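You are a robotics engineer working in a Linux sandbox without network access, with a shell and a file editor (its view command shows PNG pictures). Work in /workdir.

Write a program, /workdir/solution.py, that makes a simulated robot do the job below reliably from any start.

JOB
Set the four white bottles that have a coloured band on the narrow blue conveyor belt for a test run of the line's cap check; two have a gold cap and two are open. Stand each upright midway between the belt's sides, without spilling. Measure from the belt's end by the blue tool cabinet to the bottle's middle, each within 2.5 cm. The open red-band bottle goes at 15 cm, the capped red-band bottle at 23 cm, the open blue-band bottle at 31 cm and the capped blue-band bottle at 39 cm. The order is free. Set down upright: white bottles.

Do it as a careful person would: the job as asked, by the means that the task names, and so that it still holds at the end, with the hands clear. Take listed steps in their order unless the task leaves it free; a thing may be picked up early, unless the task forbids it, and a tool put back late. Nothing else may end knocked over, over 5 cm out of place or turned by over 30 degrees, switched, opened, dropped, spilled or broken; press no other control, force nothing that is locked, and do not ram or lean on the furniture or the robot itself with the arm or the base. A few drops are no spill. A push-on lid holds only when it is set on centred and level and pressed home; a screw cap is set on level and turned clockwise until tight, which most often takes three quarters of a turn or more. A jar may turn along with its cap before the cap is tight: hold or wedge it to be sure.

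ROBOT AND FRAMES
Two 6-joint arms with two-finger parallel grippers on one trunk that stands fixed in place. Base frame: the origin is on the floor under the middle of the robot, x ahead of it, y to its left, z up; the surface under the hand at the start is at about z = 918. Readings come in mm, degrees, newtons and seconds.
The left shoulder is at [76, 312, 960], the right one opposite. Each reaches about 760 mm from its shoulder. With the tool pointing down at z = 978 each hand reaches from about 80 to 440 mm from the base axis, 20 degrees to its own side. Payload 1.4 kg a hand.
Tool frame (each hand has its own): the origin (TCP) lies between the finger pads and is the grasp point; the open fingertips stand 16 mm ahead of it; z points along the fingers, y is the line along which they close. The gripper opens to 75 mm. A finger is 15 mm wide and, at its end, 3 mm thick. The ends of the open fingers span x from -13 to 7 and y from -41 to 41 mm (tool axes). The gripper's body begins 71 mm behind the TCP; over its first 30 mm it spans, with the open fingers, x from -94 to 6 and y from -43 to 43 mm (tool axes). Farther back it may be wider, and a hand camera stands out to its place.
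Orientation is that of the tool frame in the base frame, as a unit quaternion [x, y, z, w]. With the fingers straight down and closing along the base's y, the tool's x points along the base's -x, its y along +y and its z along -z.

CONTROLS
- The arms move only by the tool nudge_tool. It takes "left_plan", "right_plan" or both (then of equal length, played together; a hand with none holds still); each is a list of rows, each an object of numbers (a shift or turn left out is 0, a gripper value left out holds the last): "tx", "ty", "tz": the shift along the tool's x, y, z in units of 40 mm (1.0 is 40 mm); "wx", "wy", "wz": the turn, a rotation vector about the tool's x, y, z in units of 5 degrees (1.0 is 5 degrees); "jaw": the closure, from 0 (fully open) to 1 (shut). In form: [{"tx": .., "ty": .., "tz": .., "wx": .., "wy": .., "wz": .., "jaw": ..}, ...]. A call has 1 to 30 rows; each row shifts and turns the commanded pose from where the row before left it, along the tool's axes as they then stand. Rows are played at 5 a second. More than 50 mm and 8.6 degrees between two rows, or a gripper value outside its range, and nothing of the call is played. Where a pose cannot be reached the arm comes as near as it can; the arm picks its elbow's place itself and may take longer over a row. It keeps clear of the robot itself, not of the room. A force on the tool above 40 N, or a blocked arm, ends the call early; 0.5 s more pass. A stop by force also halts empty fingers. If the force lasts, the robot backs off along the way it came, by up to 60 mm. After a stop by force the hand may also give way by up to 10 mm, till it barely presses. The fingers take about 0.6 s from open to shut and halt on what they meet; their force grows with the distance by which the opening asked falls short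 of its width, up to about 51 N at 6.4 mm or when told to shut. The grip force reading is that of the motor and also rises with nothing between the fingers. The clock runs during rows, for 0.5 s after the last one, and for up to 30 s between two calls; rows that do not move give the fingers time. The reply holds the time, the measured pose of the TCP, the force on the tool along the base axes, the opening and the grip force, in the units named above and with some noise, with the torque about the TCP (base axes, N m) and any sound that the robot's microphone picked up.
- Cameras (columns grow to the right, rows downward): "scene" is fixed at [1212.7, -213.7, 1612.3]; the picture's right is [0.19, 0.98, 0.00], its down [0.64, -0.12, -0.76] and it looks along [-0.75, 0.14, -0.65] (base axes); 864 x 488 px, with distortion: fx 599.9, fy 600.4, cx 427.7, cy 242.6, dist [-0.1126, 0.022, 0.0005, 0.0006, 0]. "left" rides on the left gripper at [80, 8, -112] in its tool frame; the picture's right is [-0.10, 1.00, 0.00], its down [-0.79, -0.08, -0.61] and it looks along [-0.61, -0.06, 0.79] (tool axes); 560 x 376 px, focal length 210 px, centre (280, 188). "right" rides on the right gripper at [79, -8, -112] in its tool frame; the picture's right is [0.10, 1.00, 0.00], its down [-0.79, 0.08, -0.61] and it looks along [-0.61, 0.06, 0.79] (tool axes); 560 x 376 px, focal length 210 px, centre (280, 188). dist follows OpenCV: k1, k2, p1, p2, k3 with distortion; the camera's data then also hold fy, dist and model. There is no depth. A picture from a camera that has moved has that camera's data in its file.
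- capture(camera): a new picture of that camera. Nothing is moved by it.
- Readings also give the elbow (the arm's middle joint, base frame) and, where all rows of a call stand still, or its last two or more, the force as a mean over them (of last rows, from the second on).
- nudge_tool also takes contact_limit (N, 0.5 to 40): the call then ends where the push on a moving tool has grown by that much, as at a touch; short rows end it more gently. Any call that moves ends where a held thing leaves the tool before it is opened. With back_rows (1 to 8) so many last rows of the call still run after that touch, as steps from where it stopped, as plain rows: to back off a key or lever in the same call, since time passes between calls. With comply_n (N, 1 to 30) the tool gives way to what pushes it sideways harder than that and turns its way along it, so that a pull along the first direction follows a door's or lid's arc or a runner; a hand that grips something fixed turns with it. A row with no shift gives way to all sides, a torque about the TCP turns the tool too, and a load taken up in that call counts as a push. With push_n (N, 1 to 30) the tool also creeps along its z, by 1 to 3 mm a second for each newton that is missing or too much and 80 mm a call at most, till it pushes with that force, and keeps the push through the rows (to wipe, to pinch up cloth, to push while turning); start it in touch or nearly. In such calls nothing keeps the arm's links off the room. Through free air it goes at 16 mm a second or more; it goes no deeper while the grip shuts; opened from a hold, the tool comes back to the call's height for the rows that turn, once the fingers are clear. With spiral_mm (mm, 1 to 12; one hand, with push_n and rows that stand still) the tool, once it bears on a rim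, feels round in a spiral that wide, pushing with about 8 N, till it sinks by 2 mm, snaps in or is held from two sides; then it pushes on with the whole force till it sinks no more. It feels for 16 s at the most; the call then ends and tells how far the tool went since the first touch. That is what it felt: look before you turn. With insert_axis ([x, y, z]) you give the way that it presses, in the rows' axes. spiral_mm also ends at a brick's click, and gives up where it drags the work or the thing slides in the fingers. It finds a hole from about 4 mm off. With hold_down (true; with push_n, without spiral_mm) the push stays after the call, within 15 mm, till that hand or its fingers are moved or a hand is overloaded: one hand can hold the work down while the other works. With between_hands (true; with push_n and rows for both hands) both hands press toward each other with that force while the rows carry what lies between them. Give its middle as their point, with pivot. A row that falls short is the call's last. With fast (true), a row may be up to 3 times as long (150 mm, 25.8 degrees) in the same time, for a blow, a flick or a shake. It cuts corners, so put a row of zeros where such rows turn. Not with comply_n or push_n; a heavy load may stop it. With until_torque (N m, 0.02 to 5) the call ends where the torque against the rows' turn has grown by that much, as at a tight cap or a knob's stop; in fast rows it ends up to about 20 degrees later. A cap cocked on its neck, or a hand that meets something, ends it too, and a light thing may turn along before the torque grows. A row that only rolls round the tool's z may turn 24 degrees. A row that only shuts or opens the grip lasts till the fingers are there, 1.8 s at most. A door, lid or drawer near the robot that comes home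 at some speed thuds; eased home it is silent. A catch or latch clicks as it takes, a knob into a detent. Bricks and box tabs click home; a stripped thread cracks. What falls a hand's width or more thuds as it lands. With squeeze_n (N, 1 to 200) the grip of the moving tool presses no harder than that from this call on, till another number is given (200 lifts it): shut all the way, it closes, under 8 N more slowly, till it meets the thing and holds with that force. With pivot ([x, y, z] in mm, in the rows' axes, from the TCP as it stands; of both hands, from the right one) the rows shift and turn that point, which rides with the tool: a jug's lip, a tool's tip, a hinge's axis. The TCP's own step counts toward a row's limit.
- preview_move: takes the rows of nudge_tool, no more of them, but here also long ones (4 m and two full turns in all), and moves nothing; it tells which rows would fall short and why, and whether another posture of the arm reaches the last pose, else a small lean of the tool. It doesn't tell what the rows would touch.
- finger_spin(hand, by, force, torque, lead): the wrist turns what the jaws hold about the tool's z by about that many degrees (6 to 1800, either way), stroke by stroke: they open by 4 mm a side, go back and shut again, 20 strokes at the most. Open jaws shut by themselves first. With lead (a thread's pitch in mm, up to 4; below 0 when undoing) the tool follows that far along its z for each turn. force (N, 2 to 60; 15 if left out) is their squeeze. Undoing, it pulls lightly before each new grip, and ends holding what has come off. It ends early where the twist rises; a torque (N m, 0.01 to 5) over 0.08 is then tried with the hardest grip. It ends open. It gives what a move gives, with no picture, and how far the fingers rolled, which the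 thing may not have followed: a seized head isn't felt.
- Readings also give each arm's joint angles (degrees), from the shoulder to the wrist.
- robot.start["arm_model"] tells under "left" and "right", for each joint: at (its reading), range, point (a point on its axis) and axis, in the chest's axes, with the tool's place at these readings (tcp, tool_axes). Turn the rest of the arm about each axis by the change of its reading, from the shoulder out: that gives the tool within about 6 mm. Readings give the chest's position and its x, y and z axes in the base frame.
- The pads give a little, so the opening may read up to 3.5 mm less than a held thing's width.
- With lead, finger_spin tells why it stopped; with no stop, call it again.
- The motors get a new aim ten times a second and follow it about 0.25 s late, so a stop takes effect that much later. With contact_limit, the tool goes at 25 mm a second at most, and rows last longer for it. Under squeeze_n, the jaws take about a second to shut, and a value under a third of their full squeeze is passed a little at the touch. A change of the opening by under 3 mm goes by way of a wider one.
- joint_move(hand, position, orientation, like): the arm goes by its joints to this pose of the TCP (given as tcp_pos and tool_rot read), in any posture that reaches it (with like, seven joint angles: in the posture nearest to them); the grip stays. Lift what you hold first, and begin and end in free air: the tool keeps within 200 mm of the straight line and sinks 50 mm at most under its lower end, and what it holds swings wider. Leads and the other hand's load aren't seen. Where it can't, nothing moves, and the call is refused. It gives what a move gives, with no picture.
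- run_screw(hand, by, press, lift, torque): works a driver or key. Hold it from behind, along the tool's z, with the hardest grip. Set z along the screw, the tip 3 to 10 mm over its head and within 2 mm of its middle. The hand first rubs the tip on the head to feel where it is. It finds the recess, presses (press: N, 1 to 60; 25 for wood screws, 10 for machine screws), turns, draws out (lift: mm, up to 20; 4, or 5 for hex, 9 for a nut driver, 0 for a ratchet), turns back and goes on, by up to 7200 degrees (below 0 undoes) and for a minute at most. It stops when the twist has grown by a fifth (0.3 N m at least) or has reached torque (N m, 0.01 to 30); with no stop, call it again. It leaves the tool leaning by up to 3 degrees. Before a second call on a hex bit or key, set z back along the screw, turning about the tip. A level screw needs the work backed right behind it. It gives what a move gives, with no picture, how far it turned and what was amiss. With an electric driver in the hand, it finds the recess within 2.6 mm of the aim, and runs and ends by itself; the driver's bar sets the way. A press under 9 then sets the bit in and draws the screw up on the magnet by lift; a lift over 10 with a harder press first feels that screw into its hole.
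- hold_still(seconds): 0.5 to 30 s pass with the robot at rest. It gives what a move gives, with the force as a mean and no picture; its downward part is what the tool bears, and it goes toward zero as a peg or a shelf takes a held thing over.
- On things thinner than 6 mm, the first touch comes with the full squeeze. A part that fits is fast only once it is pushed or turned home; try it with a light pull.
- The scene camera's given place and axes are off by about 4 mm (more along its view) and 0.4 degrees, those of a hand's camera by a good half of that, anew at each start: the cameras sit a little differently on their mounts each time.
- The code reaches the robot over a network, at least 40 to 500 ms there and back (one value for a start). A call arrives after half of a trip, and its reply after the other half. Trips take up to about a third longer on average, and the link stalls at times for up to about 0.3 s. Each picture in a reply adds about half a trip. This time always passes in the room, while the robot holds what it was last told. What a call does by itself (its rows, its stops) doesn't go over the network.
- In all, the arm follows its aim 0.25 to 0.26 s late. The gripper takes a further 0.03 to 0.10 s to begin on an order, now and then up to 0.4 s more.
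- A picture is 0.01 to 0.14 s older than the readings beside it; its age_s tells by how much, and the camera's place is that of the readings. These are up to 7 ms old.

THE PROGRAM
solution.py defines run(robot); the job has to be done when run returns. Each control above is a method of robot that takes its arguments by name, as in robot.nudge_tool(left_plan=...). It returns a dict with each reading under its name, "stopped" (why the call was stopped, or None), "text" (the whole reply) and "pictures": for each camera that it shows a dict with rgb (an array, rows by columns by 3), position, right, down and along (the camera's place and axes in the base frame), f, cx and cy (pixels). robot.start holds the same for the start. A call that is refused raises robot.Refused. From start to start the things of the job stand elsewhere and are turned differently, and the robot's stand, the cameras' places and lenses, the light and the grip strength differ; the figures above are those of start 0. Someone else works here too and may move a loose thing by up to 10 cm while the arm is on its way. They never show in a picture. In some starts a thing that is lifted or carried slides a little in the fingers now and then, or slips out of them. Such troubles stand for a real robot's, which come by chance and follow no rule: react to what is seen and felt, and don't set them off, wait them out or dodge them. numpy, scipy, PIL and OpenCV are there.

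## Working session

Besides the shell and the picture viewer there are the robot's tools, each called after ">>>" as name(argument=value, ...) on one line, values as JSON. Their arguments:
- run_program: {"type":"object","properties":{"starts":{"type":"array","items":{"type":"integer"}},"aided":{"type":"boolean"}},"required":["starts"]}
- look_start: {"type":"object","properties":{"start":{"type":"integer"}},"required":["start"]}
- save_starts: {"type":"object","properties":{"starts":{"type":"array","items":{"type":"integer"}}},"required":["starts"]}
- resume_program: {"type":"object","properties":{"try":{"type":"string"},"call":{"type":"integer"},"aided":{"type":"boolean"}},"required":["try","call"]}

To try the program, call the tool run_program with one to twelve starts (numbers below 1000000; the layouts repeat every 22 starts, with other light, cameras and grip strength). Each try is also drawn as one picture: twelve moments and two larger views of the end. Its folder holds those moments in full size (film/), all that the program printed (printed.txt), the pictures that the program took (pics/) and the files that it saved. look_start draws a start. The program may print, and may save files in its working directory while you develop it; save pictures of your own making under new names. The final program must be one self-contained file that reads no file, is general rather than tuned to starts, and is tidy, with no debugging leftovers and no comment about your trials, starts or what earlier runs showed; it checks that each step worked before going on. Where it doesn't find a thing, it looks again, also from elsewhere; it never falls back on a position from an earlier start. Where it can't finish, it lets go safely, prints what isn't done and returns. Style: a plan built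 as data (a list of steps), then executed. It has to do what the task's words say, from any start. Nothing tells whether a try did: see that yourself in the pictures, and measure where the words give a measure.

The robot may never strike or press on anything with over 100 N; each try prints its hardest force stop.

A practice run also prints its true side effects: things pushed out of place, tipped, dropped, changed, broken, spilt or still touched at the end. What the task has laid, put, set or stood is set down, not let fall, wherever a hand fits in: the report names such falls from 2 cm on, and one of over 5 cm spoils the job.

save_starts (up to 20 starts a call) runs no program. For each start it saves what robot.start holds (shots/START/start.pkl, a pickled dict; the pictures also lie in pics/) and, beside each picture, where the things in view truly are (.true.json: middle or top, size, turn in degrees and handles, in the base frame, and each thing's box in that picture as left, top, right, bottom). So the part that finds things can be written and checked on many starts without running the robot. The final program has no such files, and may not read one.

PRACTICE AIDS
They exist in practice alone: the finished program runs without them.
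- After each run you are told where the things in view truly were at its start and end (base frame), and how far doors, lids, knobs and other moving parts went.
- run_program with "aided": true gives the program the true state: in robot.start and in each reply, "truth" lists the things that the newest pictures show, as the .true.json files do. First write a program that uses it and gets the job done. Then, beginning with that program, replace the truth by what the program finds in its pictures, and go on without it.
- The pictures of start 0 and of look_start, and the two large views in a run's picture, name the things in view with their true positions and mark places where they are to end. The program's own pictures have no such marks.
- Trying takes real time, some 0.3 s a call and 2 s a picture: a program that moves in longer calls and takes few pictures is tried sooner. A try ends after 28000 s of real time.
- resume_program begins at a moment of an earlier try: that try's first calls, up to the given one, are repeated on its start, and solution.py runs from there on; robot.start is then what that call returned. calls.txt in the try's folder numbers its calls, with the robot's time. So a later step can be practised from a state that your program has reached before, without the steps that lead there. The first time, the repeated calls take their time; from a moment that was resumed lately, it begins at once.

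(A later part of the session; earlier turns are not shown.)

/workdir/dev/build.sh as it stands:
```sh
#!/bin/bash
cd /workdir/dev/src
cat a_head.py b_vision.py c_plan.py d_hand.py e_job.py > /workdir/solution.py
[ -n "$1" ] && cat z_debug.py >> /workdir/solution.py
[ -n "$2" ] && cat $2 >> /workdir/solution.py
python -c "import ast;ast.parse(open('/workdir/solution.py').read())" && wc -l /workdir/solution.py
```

>>> run_program(starts=[330,331,332,333,334,335,336,337,338,339,340,341])

```text
start 330: the program ran to its end; ended at 417 s after 280 calls; force stops 0; side effects: none; picture: runs/032_start330/film.png
truly, at the start (base frame, mm): sample bottle middle [496.0, -382.0, 964.0], turned -10.0 degrees; belt's tail end top [680.0, -190.0, 920.0], turned -180.0 degrees; sample bottle middle [352.0, -215.0, 964.0], turned 12.0 degrees; reject bottle middle [394.0, -157.0, 964.0], turned -108.0 degrees; reject bottle middle [545.0, -108.0, 964.0], turned -119.0 degrees; stop gate middle [622.0, -356.0, 981.0], turned to 0.0 degrees (shut 0.0, open 90.0); gold cap middle [352.0, -215.0, 1007.0], turned 12.0 degrees; gold cap middle [394.0, -157.0, 1007.0], turned -108.0 degrees; inspection lamp switch middle [500.0, -462.0, 951.0], turned to 0.0 degrees (shut 0.0, open 90.0); speed dial middle [805.0, -325.0, 986.0], turned to 45.0 degrees (shut 0.0, open 90.0); direction switch middle [805.0, -235.0, 986.0], turned to 0.0 degrees (shut 0.0, open 90.0); microfibre cloth middle [549.0, 599.0, 893.0]; white carton middle [790.0, -530.0, 938.0], turned 177.0 degrees; stop button middle [893.0, -270.0, 982.0], slid to -0.0 (shut 0.0, open 4.0); start button middle [893.0, -335.0, 982.0], slid to -0.0 (shut 0.0, open 4.0); jog button middle [893.0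, -205.0, 982.0], slid to -0.0 (shut 0.0, open 4.0)
truly, at the end (base frame, mm): sample bottle middle [682.0, -200.0, 966.0], turned 44.0 degrees; belt's tail end top [680.0, -190.0, 920.0], turned -180.0 degrees; sample bottle middle [682.0, -286.0, 966.0], turned -54.0 degrees; reject bottle middle [682.0, -125.0, 966.0], turned -101.0 degrees; reject bottle middle [677.0, -43.0, 966.0], turned -118.0 degrees; microfibre cloth middle [549.0, 599.0, 893.0]; inspection lamp switch middle [500.0, -462.0, 951.0], turned to 0.0 degrees (shut 0.0, open 90.0); stop gate middle [622.0, -356.0, 981.0], turned to 0.0 degrees (shut 0.0, open 90.0)
truly, parts that move: stop gate turns from 0 (shut) to 90 (open) degrees: 0 at the start, 0 to 0 on the way, 0 at the end; inspection lamp switch turns from 0 (shut) to 90 (open) degrees: 0 at the start, 0 to 0 on the way, 0 at the end; speed dial turns from 0 (shut) to 90 (open) degrees: 45 at the start, 45 to 45 on the way, 45 at the end; direction switch turns from 0 (shut) to 90 (open) degrees: 0 at the start, 0 to 0 on the way, 0 at the end; stop button slides from 0 (shut) to 4 (open) mm: -0 at the start, -0 to -0 on the way, -0 at the end; start button slides from 0 (shut) to 4 (open) mm: -0 at the start, -0 to -0 on the way, -0 at the end; jog button slides from 0 (shut) to 4 (open) mm: -0 at the start, -0 to -0 on the way, -0 at the end; main switch turns from 0 (shut) to 90 (open) degrees: 90 at the start, 90 to 90 on the way, 90 at the end
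Looking again, as the open red-band bottle has slid in the fingers.
Done: the open red-band bottle at 15 cm.
Done: the capped red-band bottle at 23 cm.
Done: the open blue-band bottle at 31 cm.
Done: the capped blue-band bottle at 39 cm.

start 331: the program ran to its end; ended at 441 s after 292 calls; force stops 0; side effects: none; picture: runs/032_start331/film.png
truly, at the start (base frame, mm): sample bottle middle [423.0, -357.0, 964.0], turned 95.0 degrees; belt's tail end top [680.0, -190.0, 920.0], turned -180.0 degrees; sample bottle middle [402.0, -190.0, 964.0], turned 103.0 degrees; reject bottle middle [361.0, -109.0, 964.0], turned 154.0 degrees; reject bottle middle [447.0, -48.0, 964.0], turned -29.0 degrees; gold cap middle [402.0, -190.0, 1007.0], turned 103.0 degrees; stop gate middle [622.0, -356.0, 981.0], turned to 0.0 degrees (shut 0.0, open 90.0); inspection lamp switch middle [500.0, -462.0, 951.0], turned to 0.0 degrees (shut 0.0, open 90.0); gold cap middle [361.0, -109.0, 1007.0], turned 154.0 degrees; speed dial middle [805.0, -325.0, 986.0], turned to 45.0 degrees (shut 0.0, open 90.0); direction switch middle [805.0, -235.0, 986.0], turned to 0.0 degrees (shut 0.0, open 90.0); microfibre cloth middle [549.0, 599.0, 893.0]; white carton middle [790.0, -530.0, 938.0], turned 177.0 degrees; start button middle [893.0, -335.0, 982.0], slid to -0.0 (shut 0.0, open 4.0); stop button middle [893.0, -270.0, 982.0], slid to -0.0 (shut 0.0, open 4.0); jog button middle [893.0, -205.0, 982.0], slid to -0.0 (shut 0.0, open 4.0)
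truly, at the end (base frame, mm): sample bottle middle [678.0, -208.0, 966.0], turned 127.0 degrees; belt's tail end top [680.0, -190.0, 920.0], turned -180.0 degrees; sample bottle middle [679.0, -289.0, 966.0], turned 46.0 degrees; reject bottle middle [683.0, -124.0, 966.0], turned 134.0 degrees; reject bottle middle [682.0, -62.0, 966.0], turned 21.0 degrees; microfibre cloth middle [549.0, 599.0, 893.0]; inspection lamp switch middle [500.0, -462.0, 951.0], turned to 0.0 degrees (shut 0.0, open 90.0); stop gate middle [622.0, -356.0, 981.0], turned to 0.0 degrees (shut 0.0, open 90.0)
truly, parts that move: stop gate turns from 0 (shut) to 90 (open) degrees: 0 at the start, 0 to 0 on the way, 0 at the end; inspection lamp switch turns from 0 (shut) to 90 (open) degrees: 0 at the start, 0 to 0 on the way, 0 at the end; speed dial turns from 0 (shut) to 90 (open) degrees: 45 at the start, 45 to 45 on the way, 45 at the end; direction switch turns from 0 (shut) to 90 (open) degrees: 0 at the start, 0 to 0 on the way, 0 at the end; start button slides from 0 (shut) to 4 (open) mm: -0 at the start, -0 to -0 on the way, -0 at the end; stop button slides from 0 (shut) to 4 (open) mm: -0 at the start, -0 to -0 on the way, -0 at the end; jog button slides from 0 (shut) to 4 (open) mm: -0 at the start, -0 to -0 on the way, -0 at the end; main switch turns from 0 (shut) to 90 (open) degrees: 90 at the start, 90 to 90 on the way, 90 at the end
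Looking again, as there is no clear way.
Looking again, as there is no clear way.
Looking again, as there is no clear way.
Done: the open red-band bottle at 15 cm.
Done: the capped red-band bottle at 23 cm.
Done: the open blue-band bottle at 31 cm.
Done: the capped blue-band bottle at 39 cm.

start 332: the program ran to its end; ended at 319 s after 224 calls; force stops 0; side effects: none; picture: runs/032_start332/film.png
truly, at the start (base frame, mm): sample bottle middle [502.0, -346.0, 964.0], turned 86.0 degrees; belt's tail end top [680.0, -240.0, 920.0], turned -180.0 degrees; sample bottle middle [433.0, -170.0, 964.0], turned -166.0 degrees; reject bottle middle [395.0, -115.0, 964.0], turned -178.0 degrees; reject bottle middle [529.0, 11.0, 964.0], turned -104.0 degrees; gold cap middle [433.0, -170.0, 1007.0], turned -166.0 degrees; stop gate middle [622.0, -406.0, 981.0], turned to 0.0 degrees (shut 0.0, open 90.0); gold cap middle [395.0, -115.0, 1007.0], turned -178.0 degrees; inspection lamp switch middle [500.0, -512.0, 951.0], turned to 0.0 degrees (shut 0.0, open 90.0); direction switch middle [805.0, -285.0, 986.0], turned to 0.0 degrees (shut 0.0, open 90.0); speed dial middle [805.0, -375.0, 986.0], turned to 45.0 degrees (shut 0.0, open 90.0); microfibre cloth middle [549.0, 549.0, 893.0]; main switch middle [805.0, -10.0, 985.0], turned to 90.0 degrees (shut 0.0, open 90.0); stop button middle [893.0, -320.0, 982.0], slid to -0.0 (shut 0.0, open 4.0); jog button middle [893.0, -255.0, 982.0], slid to -0.0 (shut 0.0, open 4.0); start button middle [893.0, -385.0, 982.0], slid to -0.0 (shut 0.0, open 4.0)
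truly, at the end (base frame, mm): sample bottle middle [678.0, -259.0, 966.0], turned 90.0 degrees; belt's tail end top [680.0, -240.0, 920.0], turned -180.0 degrees; sample bottle middle [678.0, -339.0, 966.0], turned 141.0 degrees; reject bottle middle [679.0, -179.0, 966.0], turned -126.0 degrees; reject bottle middle [682.0, -97.0, 966.0], turned -150.0 degrees; microfibre cloth middle [549.0, 549.0, 893.0]; inspection lamp switch middle [500.0, -512.0, 951.0], turned to 0.0 degrees (shut 0.0, open 90.0); main switch middle [805.0, -10.0, 985.0], turned to 90.0 degrees (shut 0.0, open 90.0); stop gate middle [622.0, -406.0, 981.0], turned to 0.0 degrees (shut 0.0, open 90.0); gold cap middle [679.0, -179.0, 1009.0], turned -126.0 degrees
truly, parts that move: stop gate turns from 0 (shut) to 90 (open) degrees: 0 at the start, 0 to 0 on the way, 0 at the end; inspection lamp switch turns from 0 (shut) to 90 (open) degrees: 0 at the start, 0 to 0 on the way, 0 at the end; direction switch turns from 0 (shut) to 90 (open) degrees: 0 at the start, 0 to 0 on the way, 0 at the end; speed dial turns from 0 (shut) to 90 (open) degrees: 45 at the start, 45 to 45 on the way, 45 at the end; main switch turns from 0 (shut) to 90 (open) degrees: 90 at the start, 90 to 90 on the way, 90 at the end; stop button slides from 0 (shut) to 4 (open) mm: -0 at the start, -0 to -0 on the way, -0 at the end; jog button slides from 0 (shut) to 4 (open) mm: -0 at the start, -0 to -0 on the way, -0 at the end; start button slides from 0 (shut) to 4 (open) mm: -0 at the start, -0 to -0 on the way, -0 at the end
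Done: the open red-band bottle at 15 cm.
Done: the capped red-band bottle at 23 cm.
Done: the open blue-band bottle at 31 cm.
Done: the capped blue-band bottle at 39 cm.

start 333: the program ran to its end; ended at 314 s after 244 calls; force stops 0; side effects: none; picture: runs/032_start333/film.png
truly, at the start (base frame, mm): sample bottle middle [570.0, -403.0, 964.0], turned -22.0 degrees; belt's tail end top [680.0, -290.0, 920.0], turned -180.0 degrees; sample bottle middle [402.0, -269.0, 964.0], turned -52.0 degrees; reject bottle middle [373.0, -204.0, 964.0], turned -50.0 degrees; reject bottle middle [440.0, -170.0, 964.0], turned -85.0 degrees; inspection lamp switch middle [500.0, -562.0, 951.0], turned to 0.0 degrees (shut 0.0, open 90.0); gold cap middle [402.0, -269.0, 1007.0], turned -52.0 degrees; microfibre cloth middle [549.0, 499.0, 893.0]; gold cap middle [373.0, -204.0, 1007.0], turned -50.0 degrees
truly, at the end (base frame, mm): sample bottle middle [678.0, -306.0, 966.0], turned -2.0 degrees; belt's tail end top [680.0, -290.0, 920.0], turned -180.0 degrees; sample bottle middle [680.0, -388.0, 966.0], turned -124.0 degrees; reject bottle middle [678.0, -226.0, 966.0], turned -61.0 degrees; reject bottle middle [682.0, -147.0, 966.0], turned -121.0 degrees; microfibre cloth middle [549.0, 499.0, 893.0]; inspection lamp switch middle [500.0, -562.0, 951.0], turned to 0.0 degrees (shut 0.0, open 90.0); stop gate middle [622.0, -456.0, 981.0], turned to 0.0 degrees (shut 0.0, open 90.0)
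truly, parts that move: inspection lamp switch turns from 0 (shut) to 90 (open) degrees: 0 at the start, 0 to 0 on the way, 0 at the end; stop gate turns from 0 (shut) to 90 (open) degrees: 0 at the start, 0 to 0 on the way, 0 at the end; direction switch turns from 0 (shut) to 90 (open) degrees: 0 at the start, 0 to 0 on the way, 0 at the end; speed dial turns from 0 (shut) to 90 (open) degrees: 45 at the start, 45 to 45 on the way, 45 at the end; main switch turns from 0 (shut) to 90 (open) degrees: 90 at the start, 90 to 90 on the way, 90 at the end; counter reset button slides from 0 (shut) to 4 (open) mm: -0 at the start, -0 to -0 on the way, -0 at the end; jog button slides from 0 (shut) to 4 (open) mm: -0 at the start, -0 to -0 on the way, -0 at the end; carton belt switch turns from 0 (shut) to 90 (open) degrees: 0 at the start, 0 to 0 on the way, 0 at the end
Done: the open red-band bottle at 15 cm.
Done: the capped red-band bottle at 23 cm.
Done: the open blue-band bottle at 31 cm.
Done: the capped blue-band bottle at 39 cm.

start 334: the program ran to its end; ended at 442 s after 282 calls; force stops 0; side effects: none; picture: runs/032_start334/film.png
truly, at the start (base frame, mm): sample bottle middle [443.0, 141.0, 964.0], turned -154.0 degrees; belt's tail end top [680.0, 210.0, 920.0], turned -180.0 degrees; sample bottle middle [369.0, 175.0, 964.0], turned -95.0 degrees; reject bottle middle [325.0, 283.0, 964.0], turned 134.0 degrees; reject bottle middle [458.0, 414.0, 964.0], turned 100.0 degrees; gold cap middle [325.0, 283.0, 1007.0], turned 134.0 degrees; gold cap middle [369.0, 175.0, 1007.0], turned -95.0 degrees; tester hood middle [463.0, -420.0, 1046.0], turned to -0.0 degrees (shut 0.0, open 95.0); sample rack middle [370.0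, -625.0, 933.0], turned -180.0 degrees; test button middle [575.0, -367.0, 977.0], slid to -0.0 (shut 0.0, open 4.0); lab beaker middle [550.0, -615.0, 965.0], turned -180.0 degrees; stop gate middle [622.0, 44.0, 981.0], turned to 0.0 degrees (shut 0.0, open 90.0); inspection lamp switch middle [500.0, -62.0, 951.0], turned to 0.0 degrees (shut 0.0, open 90.0); gold cap middle [677.0, -452.0, 1009.0], turned 103.0 degrees; gold cap middle [677.0, -497.0, 1009.0], turned 74.0 degrees; white bottle middle [677.0, -452.0, 966.0], turned 103.0 degrees
truly, at the end (base frame, mm): sample bottle middle [683.0, 192.0, 966.0], turned -136.0 degrees; belt's tail end top [680.0, 210.0, 920.0], turned -180.0 degrees; sample bottle middle [680.0, 109.0, 966.0], turned -107.0 degrees; reject bottle middle [678.0, 271.0, 966.0], turned 111.0 degrees; reject bottle middle [681.0, 351.0, 966.0], turned 58.0 degrees; tester hood middle [463.0, -420.0, 1046.0], turned to -0.0 degrees (shut 0.0, open 95.0); sample rack middle [370.0, -625.0, 933.0], turned -180.0 degrees; test button middle [575.0, -367.0, 977.0], slid to -0.0 (shut 0.0, open 4.0); lab beaker middle [550.0, -615.0, 965.0], turned -180.0 degrees; gold cap middle [677.0, -452.0, 1009.0], turned 103.0 degrees; gold cap middle [677.0, -497.0, 1009.0], turned 74.0 degrees; white bottle middle [677.0, -452.0, 966.0], turned 103.0 degrees; white bottle middle [677.0, -497.0, 966.0], turned 74.0 degrees; check scale middle [480.0, -820.0, 927.0], turned 90.0 degrees; gold cap middle [678.0, -542.0, 1009.0], turned 146.0 degrees; gold cap middle [678.0, 271.0, 1009.0], turned 111.0 degrees
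truly, parts that move: tester hood turns from 0 (shut) to 95 (open) degrees: -0 at the start, -0 to -0 on the way, -0 at the end; test button slides from 0 (shut) to 4 (open) mm: -0 at the start, -0 to -0 on the way, -0 at the end; stop gate turns from 0 (shut) to 90 (open) degrees: 0 at the start, 0 to 0 on the way, 0 at the end; inspection lamp switch turns from 0 (shut) to 90 (open) degrees: 0 at the start, 0 to 0 on the way, 0 at the end; direction switch turns from 0 (shut) to 90 (open) degrees: 0 at the start, 0 to 0 on the way, 0 at the end; main switch turns from 0 (shut) to 90 (open) degrees: 90 at the start, 90 to 90 on the way, 90 at the end; speed dial turns from 0 (shut) to 90 (open) degrees: 45 at the start, 45 to 45 on the way, 45 at the end; counter reset button slides from 0 (shut) to 4 (open) mm: -0 at the start, -0 to -0 on the way, -0 at the end
Looking again, as the capped red-band bottle has slid in the fingers.
Looking again, as the capped blue-band bottle has slid in the fingers.
Done: the open red-band bottle at 15 cm.
Done: the capped red-band bottle at 23 cm.
Done: the open blue-band bottle at 31 cm.
Done: the capped blue-band bottle at 39 cm.

start 335: the program ran to its end; ended at 413 s after 250 calls; force stops 0; side effects: none; picture: runs/032_start335/film.png
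truly, at the start (base frame, mm): sample bottle middle [337.0, -585.0, 964.0], turned 95.0 degrees; belt's tail end top [559.0, -615.0, 920.0], turned 135.0 degrees; sample bottle middle [431.0, -407.0, 964.0], turned 89.0 degrees; reject bottle middle [395.0, -273.0, 964.0], turned -52.0 degrees; reject bottle middle [502.0, -358.0, 964.0], turned -8.0 degrees; gold cap middle [431.0, -407.0, 1007.0], turned 89.0 degrees; inspection lamp switch middle [239.0, -680.0, 951.0], turned to 0.0 degrees (shut 0.0, open 90.0); gold cap middle [395.0, -273.0, 1007.0], turned -52.0 degrees; stop gate middle [400.0, -692.0, 981.0], turned to 0.0 degrees (shut 0.0, open 90.0)
truly, at the end (base frame, mm): sample bottle middle [548.0, -623.0, 966.0], turned 96.0 degrees; belt's tail end top [559.0, -615.0, 920.0], turned 135.0 degrees; sample bottle middle [490.0, -679.0, 966.0], turned 36.0 degrees; reject bottle middle [607.0, -565.0, 966.0], turned -54.0 degrees; reject bottle middle [658.0, -511.0, 966.0], turned -17.0 degrees; inspection lamp switch middle [239.0, -680.0, 951.0], turned to 0.0 degrees (shut 0.0, open 90.0); stop gate middle [400.0, -692.0, 981.0], turned to 0.0 degrees (shut 0.0, open 90.0); gold cap middle [490.0, -679.0, 1009.0], turned 36.0 degrees; gold cap middle [607.0, -565.0, 1009.0], turned -54.0 degrees
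truly, parts that move: inspection lamp switch turns from 0 (shut) to 90 (open) degrees: 0 at the start, 0 to 0 on the way, 0 at the end; stop gate turns from 0 (shut) to 90 (open) degrees: 0 at the start, 0 to 0 on the way, 0 at the end; direction switch turns from 0 (shut) to 90 (open) degrees: 0 at the start, 0 to 0 on the way, 0 at the end; speed dial turns from 0 (shut) to 90 (open) degrees: 45 at the start, 45 to 45 on the way, 45 at the end; main switch turns from 0 (shut) to 90 (open) degrees: 90 at the start, 90 to 90 on the way, 90 at the end; counter reset button slides from 0 (shut) to 4 (open) mm: -0 at the start, -0 to -0 on the way, -0 at the end; jog button slides from 0 (shut) to 4 (open) mm: -0 at the start, -0 to -0 on the way, -0 at the end; carton belt switch turns from 0 (shut) to 90 (open) degrees: 0 at the start, 0 to 0 on the way, 0 at the end
Done: the open red-band bottle at 15 cm.
Done: the capped red-band bottle at 23 cm.
Done: the open blue-band bottle at 31 cm.
Done: the capped blue-band bottle at 39 cm.

start 336: the program ran to its end; ended at 304 s after 228 calls; force stops 0; side effects: none; picture: runs/032_start336/film.png
truly, at the start (base frame, mm): sample bottle middle [380.0, -456.0, 964.0], turned -111.0 degrees; belt's tail end top [629.0, -544.0, 920.0], turned 135.0 degrees; sample bottle middle [343.0, -374.0, 964.0], turned -138.0 degrees; reject bottle middle [499.0, -250.0, 964.0], turned 11.0 degrees; reject bottle middle [555.0, -281.0, 964.0], turned 136.0 degrees; gold cap middle [499.0, -250.0, 1007.0], turned 11.0 degrees; gold cap middle [343.0, -374.0, 1007.0], turned -138.0 degrees; stop gate middle [471.0, -621.0, 981.0], turned to 0.0 degrees (shut 0.0, open 90.0); inspection lamp switch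 middle [310.0, -610.0, 951.0], turned to 0.0 degrees (shut 0.0, open 90.0); direction switch middle [686.0, -665.0, 986.0], turned to 0.0 degrees (shut 0.0, open 90.0); main switch middle [880.0, -470.0, 985.0], turned to 90.0 degrees (shut 0.0, open 90.0)
truly, at the end (base frame, mm): sample bottle middle [621.0, -556.0, 966.0], turned -128.0 degrees; belt's tail end top [629.0, -544.0, 920.0], turned 135.0 degrees; sample bottle middle [563.0, -614.0, 966.0], turned 154.0 degrees; reject bottle middle [672.0, -501.0, 966.0], turned 16.0 degrees; reject bottle middle [731.0, -445.0, 966.0], turned 98.0 degrees; inspection lamp switch middle [310.0, -610.0, 951.0], turned to 0.0 degrees (shut 0.0, open 90.0); stop gate middle [471.0, -621.0, 981.0], turned to 0.0 degrees (shut 0.0, open 90.0); gold cap middle [563.0, -614.0, 1009.0], turned 154.0 degrees
truly, parts that move: stop gate turns from 0 (shut) to 90 (open) degrees: 0 at the start, 0 to 0 on the way, 0 at the end; inspection lamp switch turns from 0 (shut) to 90 (open) degrees: 0 at the start, 0 to 0 on the way, 0 at the end; direction switch turns from 0 (shut) to 90 (open) degrees: 0 at the start, 0 to 0 on the way, 0 at the end; main switch turns from 0 (shut) to 90 (open) degrees: 90 at the start, 90 to 90 on the way, 90 at the end; speed dial turns from 0 (shut) to 90 (open) degrees: 45 at the start, 45 to 45 on the way, 45 at the end; counter reset button slides from 0 (shut) to 4 (open) mm: -0 at the start, -0 to -0 on the way, -0 at the end; jog button slides from 0 (shut) to 4 (open) mm: -0 at the start, -0 to -0 on the way, -0 at the end; carton belt switch turns from 0 (shut) to 90 (open) degrees: 0 at the start, 0 to 0 on the way, 0 at the end
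Done: the open red-band bottle at 15 cm.
Done: the capped red-band bottle at 23 cm.
Done: the open blue-band bottle at 31 cm.
Done: the capped blue-band bottle at 39 cm.

start 337: the program ran to its end; ended at 309 s after 230 calls; force stops 0; side effects: none; picture: runs/032_start337/film.png
truly, at the start (base frame, mm): sample bottle middle [530.0, -359.0, 964.0], turned -20.0 degrees; belt's tail end top [680.0, -240.0, 920.0], turned -180.0 degrees; sample bottle middle [429.0, -251.0, 964.0], turned -169.0 degrees; reject bottle middle [325.0, -199.0, 964.0], turned 168.0 degrees; reject bottle middle [488.0, -107.0, 964.0], turned 38.0 degrees; gold cap middle [429.0, -251.0, 1007.0], turned -169.0 degrees; stop gate middle [622.0, -406.0, 981.0], turned to 0.0 degrees (shut 0.0, open 90.0); gold cap middle [325.0, -199.0, 1007.0], turned 168.0 degrees; inspection lamp switch middle [500.0, -512.0, 951.0], turned to 0.0 degrees (shut 0.0, open 90.0); direction switch middle [805.0, -285.0, 986.0], turned to 0.0 degrees (shut 0.0, open 90.0); speed dial middle [805.0, -375.0, 986.0], turned to 45.0 degrees (shut 0.0, open 90.0); microfibre cloth middle [549.0, 549.0, 893.0]; stop button middle [893.0, -320.0, 982.0], slid to -0.0 (shut 0.0, open 4.0); jog button middle [893.0, -255.0, 982.0], slid to -0.0 (shut 0.0, open 4.0); start button middle [893.0, -385.0, 982.0], slid to -0.0 (shut 0.0, open 4.0); counter reset button middle [893.0, -190.0, 982.0], slid to -0.0 (shut 0.0, open 4.0)
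truly, at the end (base frame, mm): sample bottle middle [682.0, -255.0, 966.0], turned -15.0 degrees; belt's tail end top [680.0, -240.0, 920.0], turned -180.0 degrees; sample bottle middle [681.0, -337.0, 966.0], turned 119.0 degrees; reject bottle middle [677.0, -177.0, 966.0], turned 163.0 degrees; reject bottle middle [680.0, -98.0, 966.0], turned 58.0 degrees; microfibre cloth middle [549.0, 549.0, 893.0]; inspection lamp switch middle [500.0, -512.0, 951.0], turned to 0.0 degrees (shut 0.0, open 90.0); stop gate middle [622.0, -406.0, 981.0], turned to 0.0 degrees (shut 0.0, open 90.0); gold cap middle [677.0, -177.0, 1009.0], turned 163.0 degrees
truly, parts that move: stop gate turns from 0 (shut) to 90 (open) degrees: 0 at the start, 0 to 0 on the way, 0 at the end; inspection lamp switch turns from 0 (shut) to 90 (open) degrees: 0 at the start, 0 to 0 on the way, 0 at the end; direction switch turns from 0 (shut) to 90 (open) degrees: 0 at the start, 0 to 0 on the way, 0 at the end; speed dial turns from 0 (shut) to 90 (open) degrees: 45 at the start, 45 to 45 on the way, 45 at the end; stop button slides from 0 (shut) to 4 (open) mm: -0 at the start, -0 to -0 on the way, -0 at the end; jog button slides from 0 (shut) to 4 (open) mm: -0 at the start, -0 to -0 on the way, -0 at the end; start button slides from 0 (shut) to 4 (open) mm: -0 at the start, -0 to -0 on the way, -0 at the end; counter reset button slides from 0 (shut) to 4 (open) mm: -0 at the start, -0 to -0 on the way, -0 at the end
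Done: the open red-band bottle at 15 cm.
Done: the capped red-band bottle at 23 cm.
Done: the open blue-band bottle at 31 cm.
Done: the capped blue-band bottle at 39 cm.

start 338: the program ran to its end; ended at 308 s after 237 calls; force stops 0; side effects: none; picture: runs/032_start338/film.png
truly, at the start (base frame, mm): sample bottle middle [517.0, 228.0, 964.0], turned 62.0 degrees; belt's tail end top [680.0, 410.0, 920.0], turned -180.0 degrees; sample bottle middle [417.0, 398.0, 964.0], turned 39.0 degrees; reject bottle middle [389.0, 466.0, 964.0], turned -126.0 degrees; reject bottle middle [465.0, 578.0, 964.0], turned 9.0 degrees; gold cap middle [417.0, 398.0, 1007.0], turned 39.0 degrees; sample rack middle [370.0, -425.0, 933.0], turned -180.0 degrees; gold cap middle [389.0, 466.0, 1007.0], turned -126.0 degrees; inspection lamp switch middle [500.0, 138.0, 951.0], turned to 0.0 degrees (shut 0.0, open 90.0); check scale middle [480.0, -620.0, 927.0], turned 90.0 degrees; lab beaker middle [550.0, -415.0, 965.0], turned -180.0 degrees; stop gate middle [622.0, 244.0, 981.0], turned to 0.0 degrees (shut 0.0, open 90.0); tester hood middle [463.0, -220.0, 1046.0], turned to -0.0 degrees (shut 0.0, open 95.0); check scale tare button middle [566.0, -565.0, 937.0], slid to -0.0 (shut 0.0, open 2.0); red reject tray middle [440.0, -830.0, 935.0], turned 180.0 degrees; gold cap middle [678.0, -477.0, 1009.0], turned 93.0 degrees
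truly, at the end (base frame, mm): sample bottle middle [677.0, 394.0, 966.0], turned 74.0 degrees; belt's tail end top [680.0, 410.0, 920.0], turned -180.0 degrees; sample bottle middle [678.0, 311.0, 966.0], turned -6.0 degrees; reject bottle middle [679.0, 472.0, 966.0], turned -62.0 degrees; reject bottle middle [680.0, 550.0, 966.0], turned 29.0 degrees; sample rack middle [370.0, -425.0, 933.0], turned -180.0 degrees; check scale middle [480.0, -620.0, 927.0], turned 90.0 degrees; lab beaker middle [550.0, -415.0, 965.0], turned -180.0 degrees; tester hood middle [463.0, -220.0, 1046.0], turned to -0.0 degrees (shut 0.0, open 95.0); check scale tare button middle [566.0, -565.0, 937.0], slid to -0.0 (shut 0.0, open 2.0); inspection lamp switch middle [500.0, 138.0, 951.0], turned to 0.0 degrees (shut 0.0, open 90.0); stop gate middle [622.0, 244.0, 981.0], turned to 0.0 degrees (shut 0.0, open 90.0); red reject tray middle [440.0, -830.0, 935.0], turned 180.0 degrees; gold cap middle [678.0, -477.0, 1009.0], turned 93.0 degrees; gold cap middle [678.0, -432.0, 1009.0], turned 34.0 degrees; gold cap middle [678.0, -522.0, 1009.0], turned 117.0 degrees
truly, parts that move: inspection lamp switch turns from 0 (shut) to 90 (open) degrees: 0 at the start, 0 to 0 on the way, 0 at the end; stop gate turns from 0 (shut) to 90 (open) degrees: 0 at the start, 0 to 0 on the way, 0 at the end; tester hood turns from 0 (shut) to 95 (open) degrees: -0 at the start, -0 to -0 on the way, -0 at the end; check scale tare button slides from 0 (shut) to 2 (open) mm: -0 at the start, -0 to -0 on the way, -0 at the end; main switch turns from 0 (shut) to 90 (open) degrees: 90 at the start, 90 to 90 on the way, 90 at the end; direction switch turns from 0 (shut) to 90 (open) degrees: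 0 at the start, 0 to 0 on the way, 0 at the end; emergency stop slides from 0 (shut) to 8 (open) mm: 0 at the start, 0 to 0 on the way, 0 at the end; carton belt switch turns from 0 (shut) to 90 (open) degrees: 0 at the start, 0 to 0 on the way, 0 at the end
Done: the open red-band bottle at 15 cm.
Done: the capped red-band bottle at 23 cm.
Done: the open blue-band bottle at 31 cm.
Done: the capped blue-band bottle at 39 cm.

start 339: the program ran to its end; ended at 316 s after 224 calls; force stops 0; side effects: none; picture: runs/032_start339/film.png
truly, at the start (base frame, mm): sample bottle middle [537.0, -296.0, 964.0], turned 34.0 degrees; belt's tail end top [680.0, -190.0, 920.0], turned -180.0 degrees; sample bottle middle [397.0, -209.0, 964.0], turned -31.0 degrees; reject bottle middle [426.0, -93.0, 964.0], turned -133.0 degrees; reject bottle middle [463.0, 65.0, 964.0], turned -73.0 degrees; gold cap middle [397.0, -209.0, 1007.0], turned -31.0 degrees; stop gate middle [622.0, -356.0, 981.0], turned to 0.0 degrees (shut 0.0, open 90.0); inspection lamp switch middle [500.0, -462.0, 951.0], turned to 0.0 degrees (shut 0.0, open 90.0); gold cap middle [426.0, -93.0, 1007.0], turned -133.0 degrees; speed dial middle [805.0, -325.0, 986.0], turned to 45.0 degrees (shut 0.0, open 90.0); direction switch middle [805.0, -235.0, 986.0], turned to 0.0 degrees (shut 0.0, open 90.0); white carton middle [790.0, -530.0, 938.0], turned 177.0 degrees; stop button middle [893.0, -270.0, 982.0], slid to -0.0 (shut 0.0, open 4.0); start button middle [893.0, -335.0, 982.0], slid to -0.0 (shut 0.0, open 4.0); microfibre cloth middle [549.0, 599.0, 893.0]; jog button middle [893.0, -205.0, 982.0], slid to -0.0 (shut 0.0, open 4.0)
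truly, at the end (base frame, mm): sample bottle middle [681.0, -208.0, 966.0], turned 37.0 degrees; belt's tail end top [680.0, -190.0, 920.0], turned -180.0 degrees; sample bottle middle [681.0, -289.0, 966.0], turned -75.0 degrees; reject bottle middle [679.0, -129.0, 966.0], turned -147.0 degrees; reject bottle middle [678.0, -49.0, 966.0], turned -111.0 degrees; inspection lamp switch middle [500.0, -462.0, 951.0], turned to 0.0 degrees (shut 0.0, open 90.0); microfibre cloth middle [549.0, 599.0, 893.0]; stop gate middle [622.0, -356.0, 981.0], turned to 0.0 degrees (shut 0.0, open 90.0)
truly, parts that move: stop gate turns from 0 (shut) to 90 (open) degrees: 0 at the start, 0 to 0 on the way, 0 at the end; inspection lamp switch turns from 0 (shut) to 90 (open) degrees: 0 at the start, 0 to 0 on the way, 0 at the end; speed dial turns from 0 (shut) to 90 (open) degrees: 45 at the start, 45 to 45 on the way, 45 at the end; direction switch turns from 0 (shut) to 90 (open) degrees: 0 at the start, 0 to 0 on the way, 0 at the end; stop button slides from 0 (shut) to 4 (open) mm: -0 at the start, -0 to -0 on the way, -0 at the end; start button slides from 0 (shut) to 4 (open) mm: -0 at the start, -0 to -0 on the way, -0 at the end; jog button slides from 0 (shut) to 4 (open) mm: -0 at the start, -0 to -0 on the way, -0 at the end; main switch turns from 0 (shut) to 90 (open) degrees: 90 at the start, 90 to 90 on the way, 90 at the end
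Done: the open red-band bottle at 15 cm.
Done: the capped red-band bottle at 23 cm.
Done: the open blue-band bottle at 31 cm.
Done: the capped blue-band bottle at 39 cm.

start 340: the program ran to its end; ended at 398 s after 240 calls; force stops 0; side effects: none; picture: runs/032_start340/film.png
truly, at the start (base frame, mm): sample bottle middle [565.0, -284.0, 964.0], turned 116.0 degrees; belt's tail end top [680.0, -240.0, 920.0], turned -180.0 degrees; sample bottle middle [368.0, -264.0, 964.0], turned 18.0 degrees; reject bottle middle [321.0, -125.0, 964.0], turned -162.0 degrees; reject bottle middle [435.0, -48.0, 964.0], turned 43.0 degrees; gold cap middle [368.0, -264.0, 1007.0], turned 18.0 degrees; stop gate middle [622.0, -406.0, 981.0], turned to 0.0 degrees (shut 0.0, open 90.0); inspection lamp switch middle [500.0, -512.0, 951.0], turned to 0.0 degrees (shut 0.0, open 90.0); gold cap middle [321.0, -125.0, 1007.0], turned -162.0 degrees; direction switch middle [805.0, -285.0, 986.0], turned to 0.0 degrees (shut 0.0, open 90.0); speed dial middle [805.0, -375.0, 986.0], turned to 45.0 degrees (shut 0.0, open 90.0); microfibre cloth middle [549.0, 549.0, 893.0]; stop button middle [893.0, -320.0, 982.0], slid to -0.0 (shut 0.0, open 4.0); jog button middle [893.0, -255.0, 982.0], slid to -0.0 (shut 0.0, open 4.0); start button middle [893.0, -385.0, 982.0], slid to -0.0 (shut 0.0, open 4.0); white carton middle [790.0, -580.0, 938.0], turned 177.0 degrees
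truly, at the end (base frame, mm): sample bottle middle [678.0, -252.0, 966.0], turned 116.0 degrees; belt's tail end top [680.0, -240.0, 920.0], turned -180.0 degrees; sample bottle middle [682.0, -335.0, 966.0], turned 7.0 degrees; reject bottle middle [679.0, -177.0, 966.0], turned 176.0 degrees; reject bottle middle [679.0, -94.0, 966.0], turned 3.0 degrees; microfibre cloth middle [549.0, 549.0, 893.0]; inspection lamp switch middle [500.0, -512.0, 951.0], turned to 0.0 degrees (shut 0.0, open 90.0); stop gate middle [622.0, -406.0, 981.0], turned to 0.0 degrees (shut 0.0, open 90.0)
truly, parts that move: stop gate turns from 0 (shut) to 90 (open) degrees: 0 at the start, 0 to 0 on the way, 0 at the end; inspection lamp switch turns from 0 (shut) to 90 (open) degrees: 0 at the start, 0 to 0 on the way, 0 at the end; direction switch turns from 0 (shut) to 90 (open) degrees: 0 at the start, 0 to 0 on the way, 0 at the end; speed dial turns from 0 (shut) to 90 (open) degrees: 45 at the start, 45 to 45 on the way, 45 at the end; stop button slides from 0 (shut) to 4 (open) mm: -0 at the start, -0 to -0 on the way, -0 at the end; jog button slides from 0 (shut) to 4 (open) mm: -0 at the start, -0 to -0 on the way, -0 at the end; start button slides from 0 (shut) to 4 (open) mm: -0 at the start, -0 to -0 on the way, -0 at the end; counter reset button slides from 0 (shut) to 4 (open) mm: -0 at the start, -0 to -0 on the way, -0 at the end
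Done: the open red-band bottle at 15 cm.
Done: the capped red-band bottle at 23 cm.
Done: the open blue-band bottle at 31 cm.
Done: the capped blue-band bottle at 39 cm.

start 341: the program ran to its end; ended at 384 s after 257 calls; force stops 0; side effects: none; picture: runs/032_start341/film.png
truly, at the start (base frame, mm): sample bottle middle [443.0, 108.0, 964.0], turned 92.0 degrees; belt's tail end top [680.0, 210.0, 920.0], turned -180.0 degrees; sample bottle middle [320.0, 222.0, 964.0], turned 129.0 degrees; reject bottle middle [384.0, 244.0, 964.0], turned 162.0 degrees; reject bottle middle [422.0, 468.0, 964.0], turned 159.0 degrees; gold cap middle [320.0, 222.0, 1007.0], turned 129.0 degrees; gold cap middle [384.0, 244.0, 1007.0], turned 162.0 degrees; tester hood middle [463.0, -420.0, 1046.0], turned to -0.0 degrees (shut 0.0, open 95.0); sample rack middle [370.0, -625.0, 933.0], turned -180.0 degrees; lab beaker middle [550.0, -615.0, 965.0], turned -180.0 degrees; stop gate middle [622.0, 44.0, 981.0], turned to 0.0 degrees (shut 0.0, open 90.0); inspection lamp switch middle [500.0, -62.0, 951.0], turned to 0.0 degrees (shut 0.0, open 90.0); white bottle middle [677.0, -452.0, 966.0], turned 103.0 degrees; check scale middle [480.0, -820.0, 927.0], turned 90.0 degrees
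truly, at the end (base frame, mm): sample bottle middle [677.0, 194.0, 966.0], turned 98.0 degrees; belt's tail end top [680.0, 210.0, 920.0], turned -180.0 degrees; sample bottle middle [681.0, 118.0, 966.0], turned 100.0 degrees; reject bottle middle [680.0, 276.0, 966.0], turned 157.0 degrees; reject bottle middle [683.0, 355.0, 966.0], turned 109.0 degrees; tester hood middle [463.0, -420.0, 1046.0], turned to -0.0 degrees (shut 0.0, open 95.0); sample rack middle [370.0, -625.0, 933.0], turned -180.0 degrees; lab beaker middle [550.0, -615.0, 965.0], turned -180.0 degrees; white bottle middle [677.0, -452.0, 966.0], turned 103.0 degrees; gold cap middle [680.0, 276.0, 1009.0], turned 157.0 degrees; check scale middle [480.0, -820.0, 927.0], turned 90.0 degrees
truly, parts that move: tester hood turns from 0 (shut) to 95 (open) degrees: -0 at the start, -0 to -0 on the way, -0 at the end; stop gate turns from 0 (shut) to 90 (open) degrees: 0 at the start, 0 to 0 on the way, 0 at the end; inspection lamp switch turns from 0 (shut) to 90 (open) degrees: 0 at the start, 0 to 0 on the way, 0 at the end; direction switch turns from 0 (shut) to 90 (open) degrees: 0 at the start, 0 to 0 on the way, 0 at the end; speed dial turns from 0 (shut) to 90 (open) degrees: 45 at the start, 45 to 45 on the way, 45 at the end; test button slides from 0 (shut) to 4 (open) mm: -0 at the start, -0 to -0 on the way, -0 at the end; stop button slides from 0 (shut) to 4 (open) mm: -0 at the start, -0 to -0 on the way, -0 at the end; jog button slides from 0 (shut) to 4 (open) mm: -0 at the start, -0 to -0 on the way, -0 at the end
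Done: the open red-band bottle at 15 cm.
Done: the capped red-band bottle at 23 cm.
Done: the open blue-band bottle at 31 cm.
Done: the capped blue-band bottle at 39 cm.
```

View /workdir/runs/032_start331/film.png

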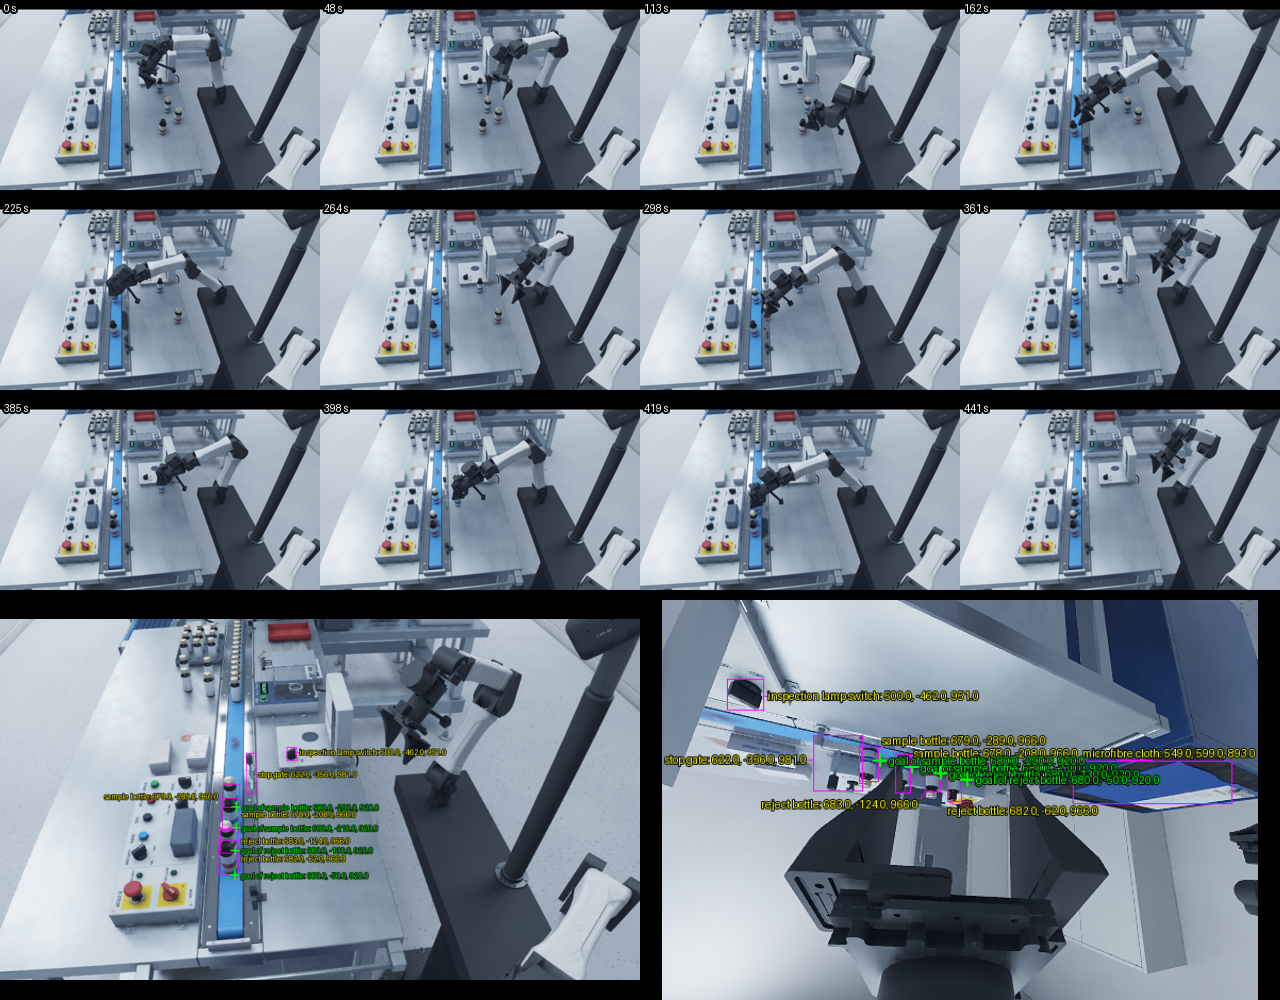

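```bash
cd /workdir; cp solution.py dev/final_v6.py; cp -r dev/src dev/src_v6; ls runs/032_start331 runs/032_start331/pics | head -20; wc -l runs/032_start331/calls.txt; sed -n 1,12p runs/032_start331/calls.txt | cut -c1-200; cat dev/replay.py | head -50
```

```text
runs/032_start331:
calls.txt
film
film.png
pics
printed.txt
solution.py

runs/032_start331/pics:
000_left.json
000_left.png
000_right.json
000_right.png
000_scene.json
000_scene.png
001_scene.json
001_scene.png
002_scene.json
002_scene.png
003_scene.json
292 runs/032_start331/calls.txt
1 0.1 s capture
2 0.5 s capture
3 0.8 s capture
4 3.6 s nudge_tool
5 5.0 s nudge_tool
6 7.5 s nudge_tool
7 9.8 s nudge_tool
8 12.2 s nudge_tool
9 12.4 s capture
10 12.7 s capture
11 17.8 s nudge_tool
12 20.3 s nudge_tool
import sys,re,glob,os,time;sys.path.insert(0,'/workdir/dev')
from common import *
exec(''.join(open(f'/workdir/dev/src/{n}.py').read() for n in('a_head','b_vision','c_plan')))
def frames(run):
    """yields n, camera, picture dict, corrected View maker, truth, last reply"""
    run=glob.glob(f'/workdir/runs/{run}*')[0]
    L=pickle.load(open(run+'/log.pkl','rb'))
    pics=[p for p in sorted(glob.glob(run+'/pics/*.png')) if not os.path.basename(p).startswith('000')]
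    tw={int(m[1]):(np.array(m[2].split(),float),np.array(m[3].split(),float)) for m in re.finditer(r'view #(\d+) twist \[(.*?)\] offset \[(.*?)\]',open(run+'/trace.txt').read())}
    out={};i=0;last=None
    for n,name,k,rep in L:
        if name!='capture': last=rep;continue
        p=pics[i];i+=1;cam=k['camera'];assert cam in p
        out[n]=dict(n=n,cam=cam,path=p,truth=rep.get('truth'),last=last,tw=tw.get(n))
    return out
def view_of(f):
    pic=json.load(open(f['path'][:-4]+'.json'));pic['rgb']=cv2.imread(f['path'])[...,::-1].copy();v=View(pic)
    if f['tw']:
        pos=np.array(f['last'][f['cam']+'_tcp_pos']);R=Rotation.from_quat(f['last'][f['cam']+'_tool_rot']).as_matrix()
        v.rotate(R@turn(f['tw'][0])@R.T,pos);v.position-=f['tw'][1]
    return v
def sheet(run,ns,out='/workdir/dev/v.png',cols=2):
    F=frames(run);ims=[]
    for n in ns:
        im=cv2.imread(F[n]['path'])
        im=cv2.resize(im,(560,376)) if F[n]['cam']=='scene' else im[::-1,::-1].copy()
        cv2.putText(im,str(n),(5,370),0,.6,(0,255,255),2);ims.append(im)
    while len(ims)%cols: ims.append(ims[0]*0)
    cv2.imwrite(out,np.vstack([np.hstack(ims[i:i+cols]) for i in range(0,len(ims),cols)]))
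if __name__=='__main__': sheet(sys.argv[1],[int(a) for a in sys.argv[2:]],cols=3 if len(sys.argv)>6 else 2)
```

```bash
cd /workdir; dev/build.sh dbg
```

```text
1431 /workdir/solution.py
```

>>> run_program(starts=[331])

```text
start 331: the program ran to its end; ended at 501 s after 320 calls; force stops 0; side effects: none; picture: runs/033_start331/film.png
truly, at the start (base frame, mm): sample bottle middle [423.0, -357.0, 964.0], turned 95.0 degrees; belt's tail end top [680.0, -190.0, 920.0], turned -180.0 degrees; sample bottle middle [402.0, -190.0, 964.0], turned 103.0 degrees; reject bottle middle [361.0, -109.0, 964.0], turned 154.0 degrees; reject bottle middle [447.0, -48.0, 964.0], turned -29.0 degrees; gold cap middle [402.0, -190.0, 1007.0], turned 103.0 degrees; stop gate middle [622.0, -356.0, 981.0], turned to 0.0 degrees (shut 0.0, open 90.0); inspection lamp switch middle [500.0, -462.0, 951.0], turned to 0.0 degrees (shut 0.0, open 90.0); gold cap middle [361.0, -109.0, 1007.0], turned 154.0 degrees; speed dial middle [805.0, -325.0, 986.0], turned to 45.0 degrees (shut 0.0, open 90.0); direction switch middle [805.0, -235.0, 986.0], turned to 0.0 degrees (shut 0.0, open 90.0); microfibre cloth middle [549.0, 599.0, 893.0]; white carton middle [790.0, -530.0, 938.0], turned 177.0 degrees; start button middle [893.0, -335.0, 982.0], slid to -0.0 (shut 0.0, open 4.0); stop button middle [893.0, -270.0, 982.0], slid to -0.0 (shut 0.0, open 4.0); jog button middle [893.0, -205.0, 982.0], slid to -0.0 (shut 0.0, open 4.0)
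truly, at the end (base frame, mm): sample bottle middle [678.0, -207.0, 966.0], turned 126.0 degrees; belt's tail end top [680.0, -190.0, 920.0], turned -180.0 degrees; sample bottle middle [682.0, -290.0, 966.0], turned 46.0 degrees; reject bottle middle [679.0, -127.0, 966.0], turned 140.0 degrees; reject bottle middle [676.0, -54.0, 966.0], turned -48.0 degrees; microfibre cloth middle [549.0, 599.0, 893.0]; inspection lamp switch middle [500.0, -462.0, 951.0], turned to 0.0 degrees (shut 0.0, open 90.0); stop gate middle [622.0, -356.0, 981.0], turned to 0.0 degrees (shut 0.0, open 90.0)
truly, parts that move: stop gate turns from 0 (shut) to 90 (open) degrees: 0 at the start, 0 to 0 on the way, 0 at the end; inspection lamp switch turns from 0 (shut) to 90 (open) degrees: 0 at the start, 0 to 0 on the way, 0 at the end; speed dial turns from 0 (shut) to 90 (open) degrees: 45 at the start, 45 to 45 on the way, 45 at the end; direction switch turns from 0 (shut) to 90 (open) degrees: 0 at the start, 0 to 0 on the way, 0 at the end; start button slides from 0 (shut) to 4 (open) mm: -0 at the start, -0 to -0 on the way, -0 at the end; stop button slides from 0 (shut) to 4 (open) mm: -0 at the start, -0 to -0 on the way, -0 at the end; jog button slides from 0 (shut) to 4 (open) mm: -0 at the start, -0 to -0 on the way, -0 at the end; main switch turns from 0 (shut) to 90 (open) degrees: 90 at the start, 90 to 90 on the way, 90 at the end
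Looking again, as there is no clear way.
Looking again, as there is no clear way.
Looking again, as there is no clear way.
Looking again, as the open red-band bottle has slid in the fingers.
Done: the open red-band bottle at 15 cm.
Done: the capped red-band bottle at 23 cm.
Done: the open blue-band bottle at 31 cm.
Done: the capped blue-band bottle at 39 cm.
calls 320 cpu 54
```

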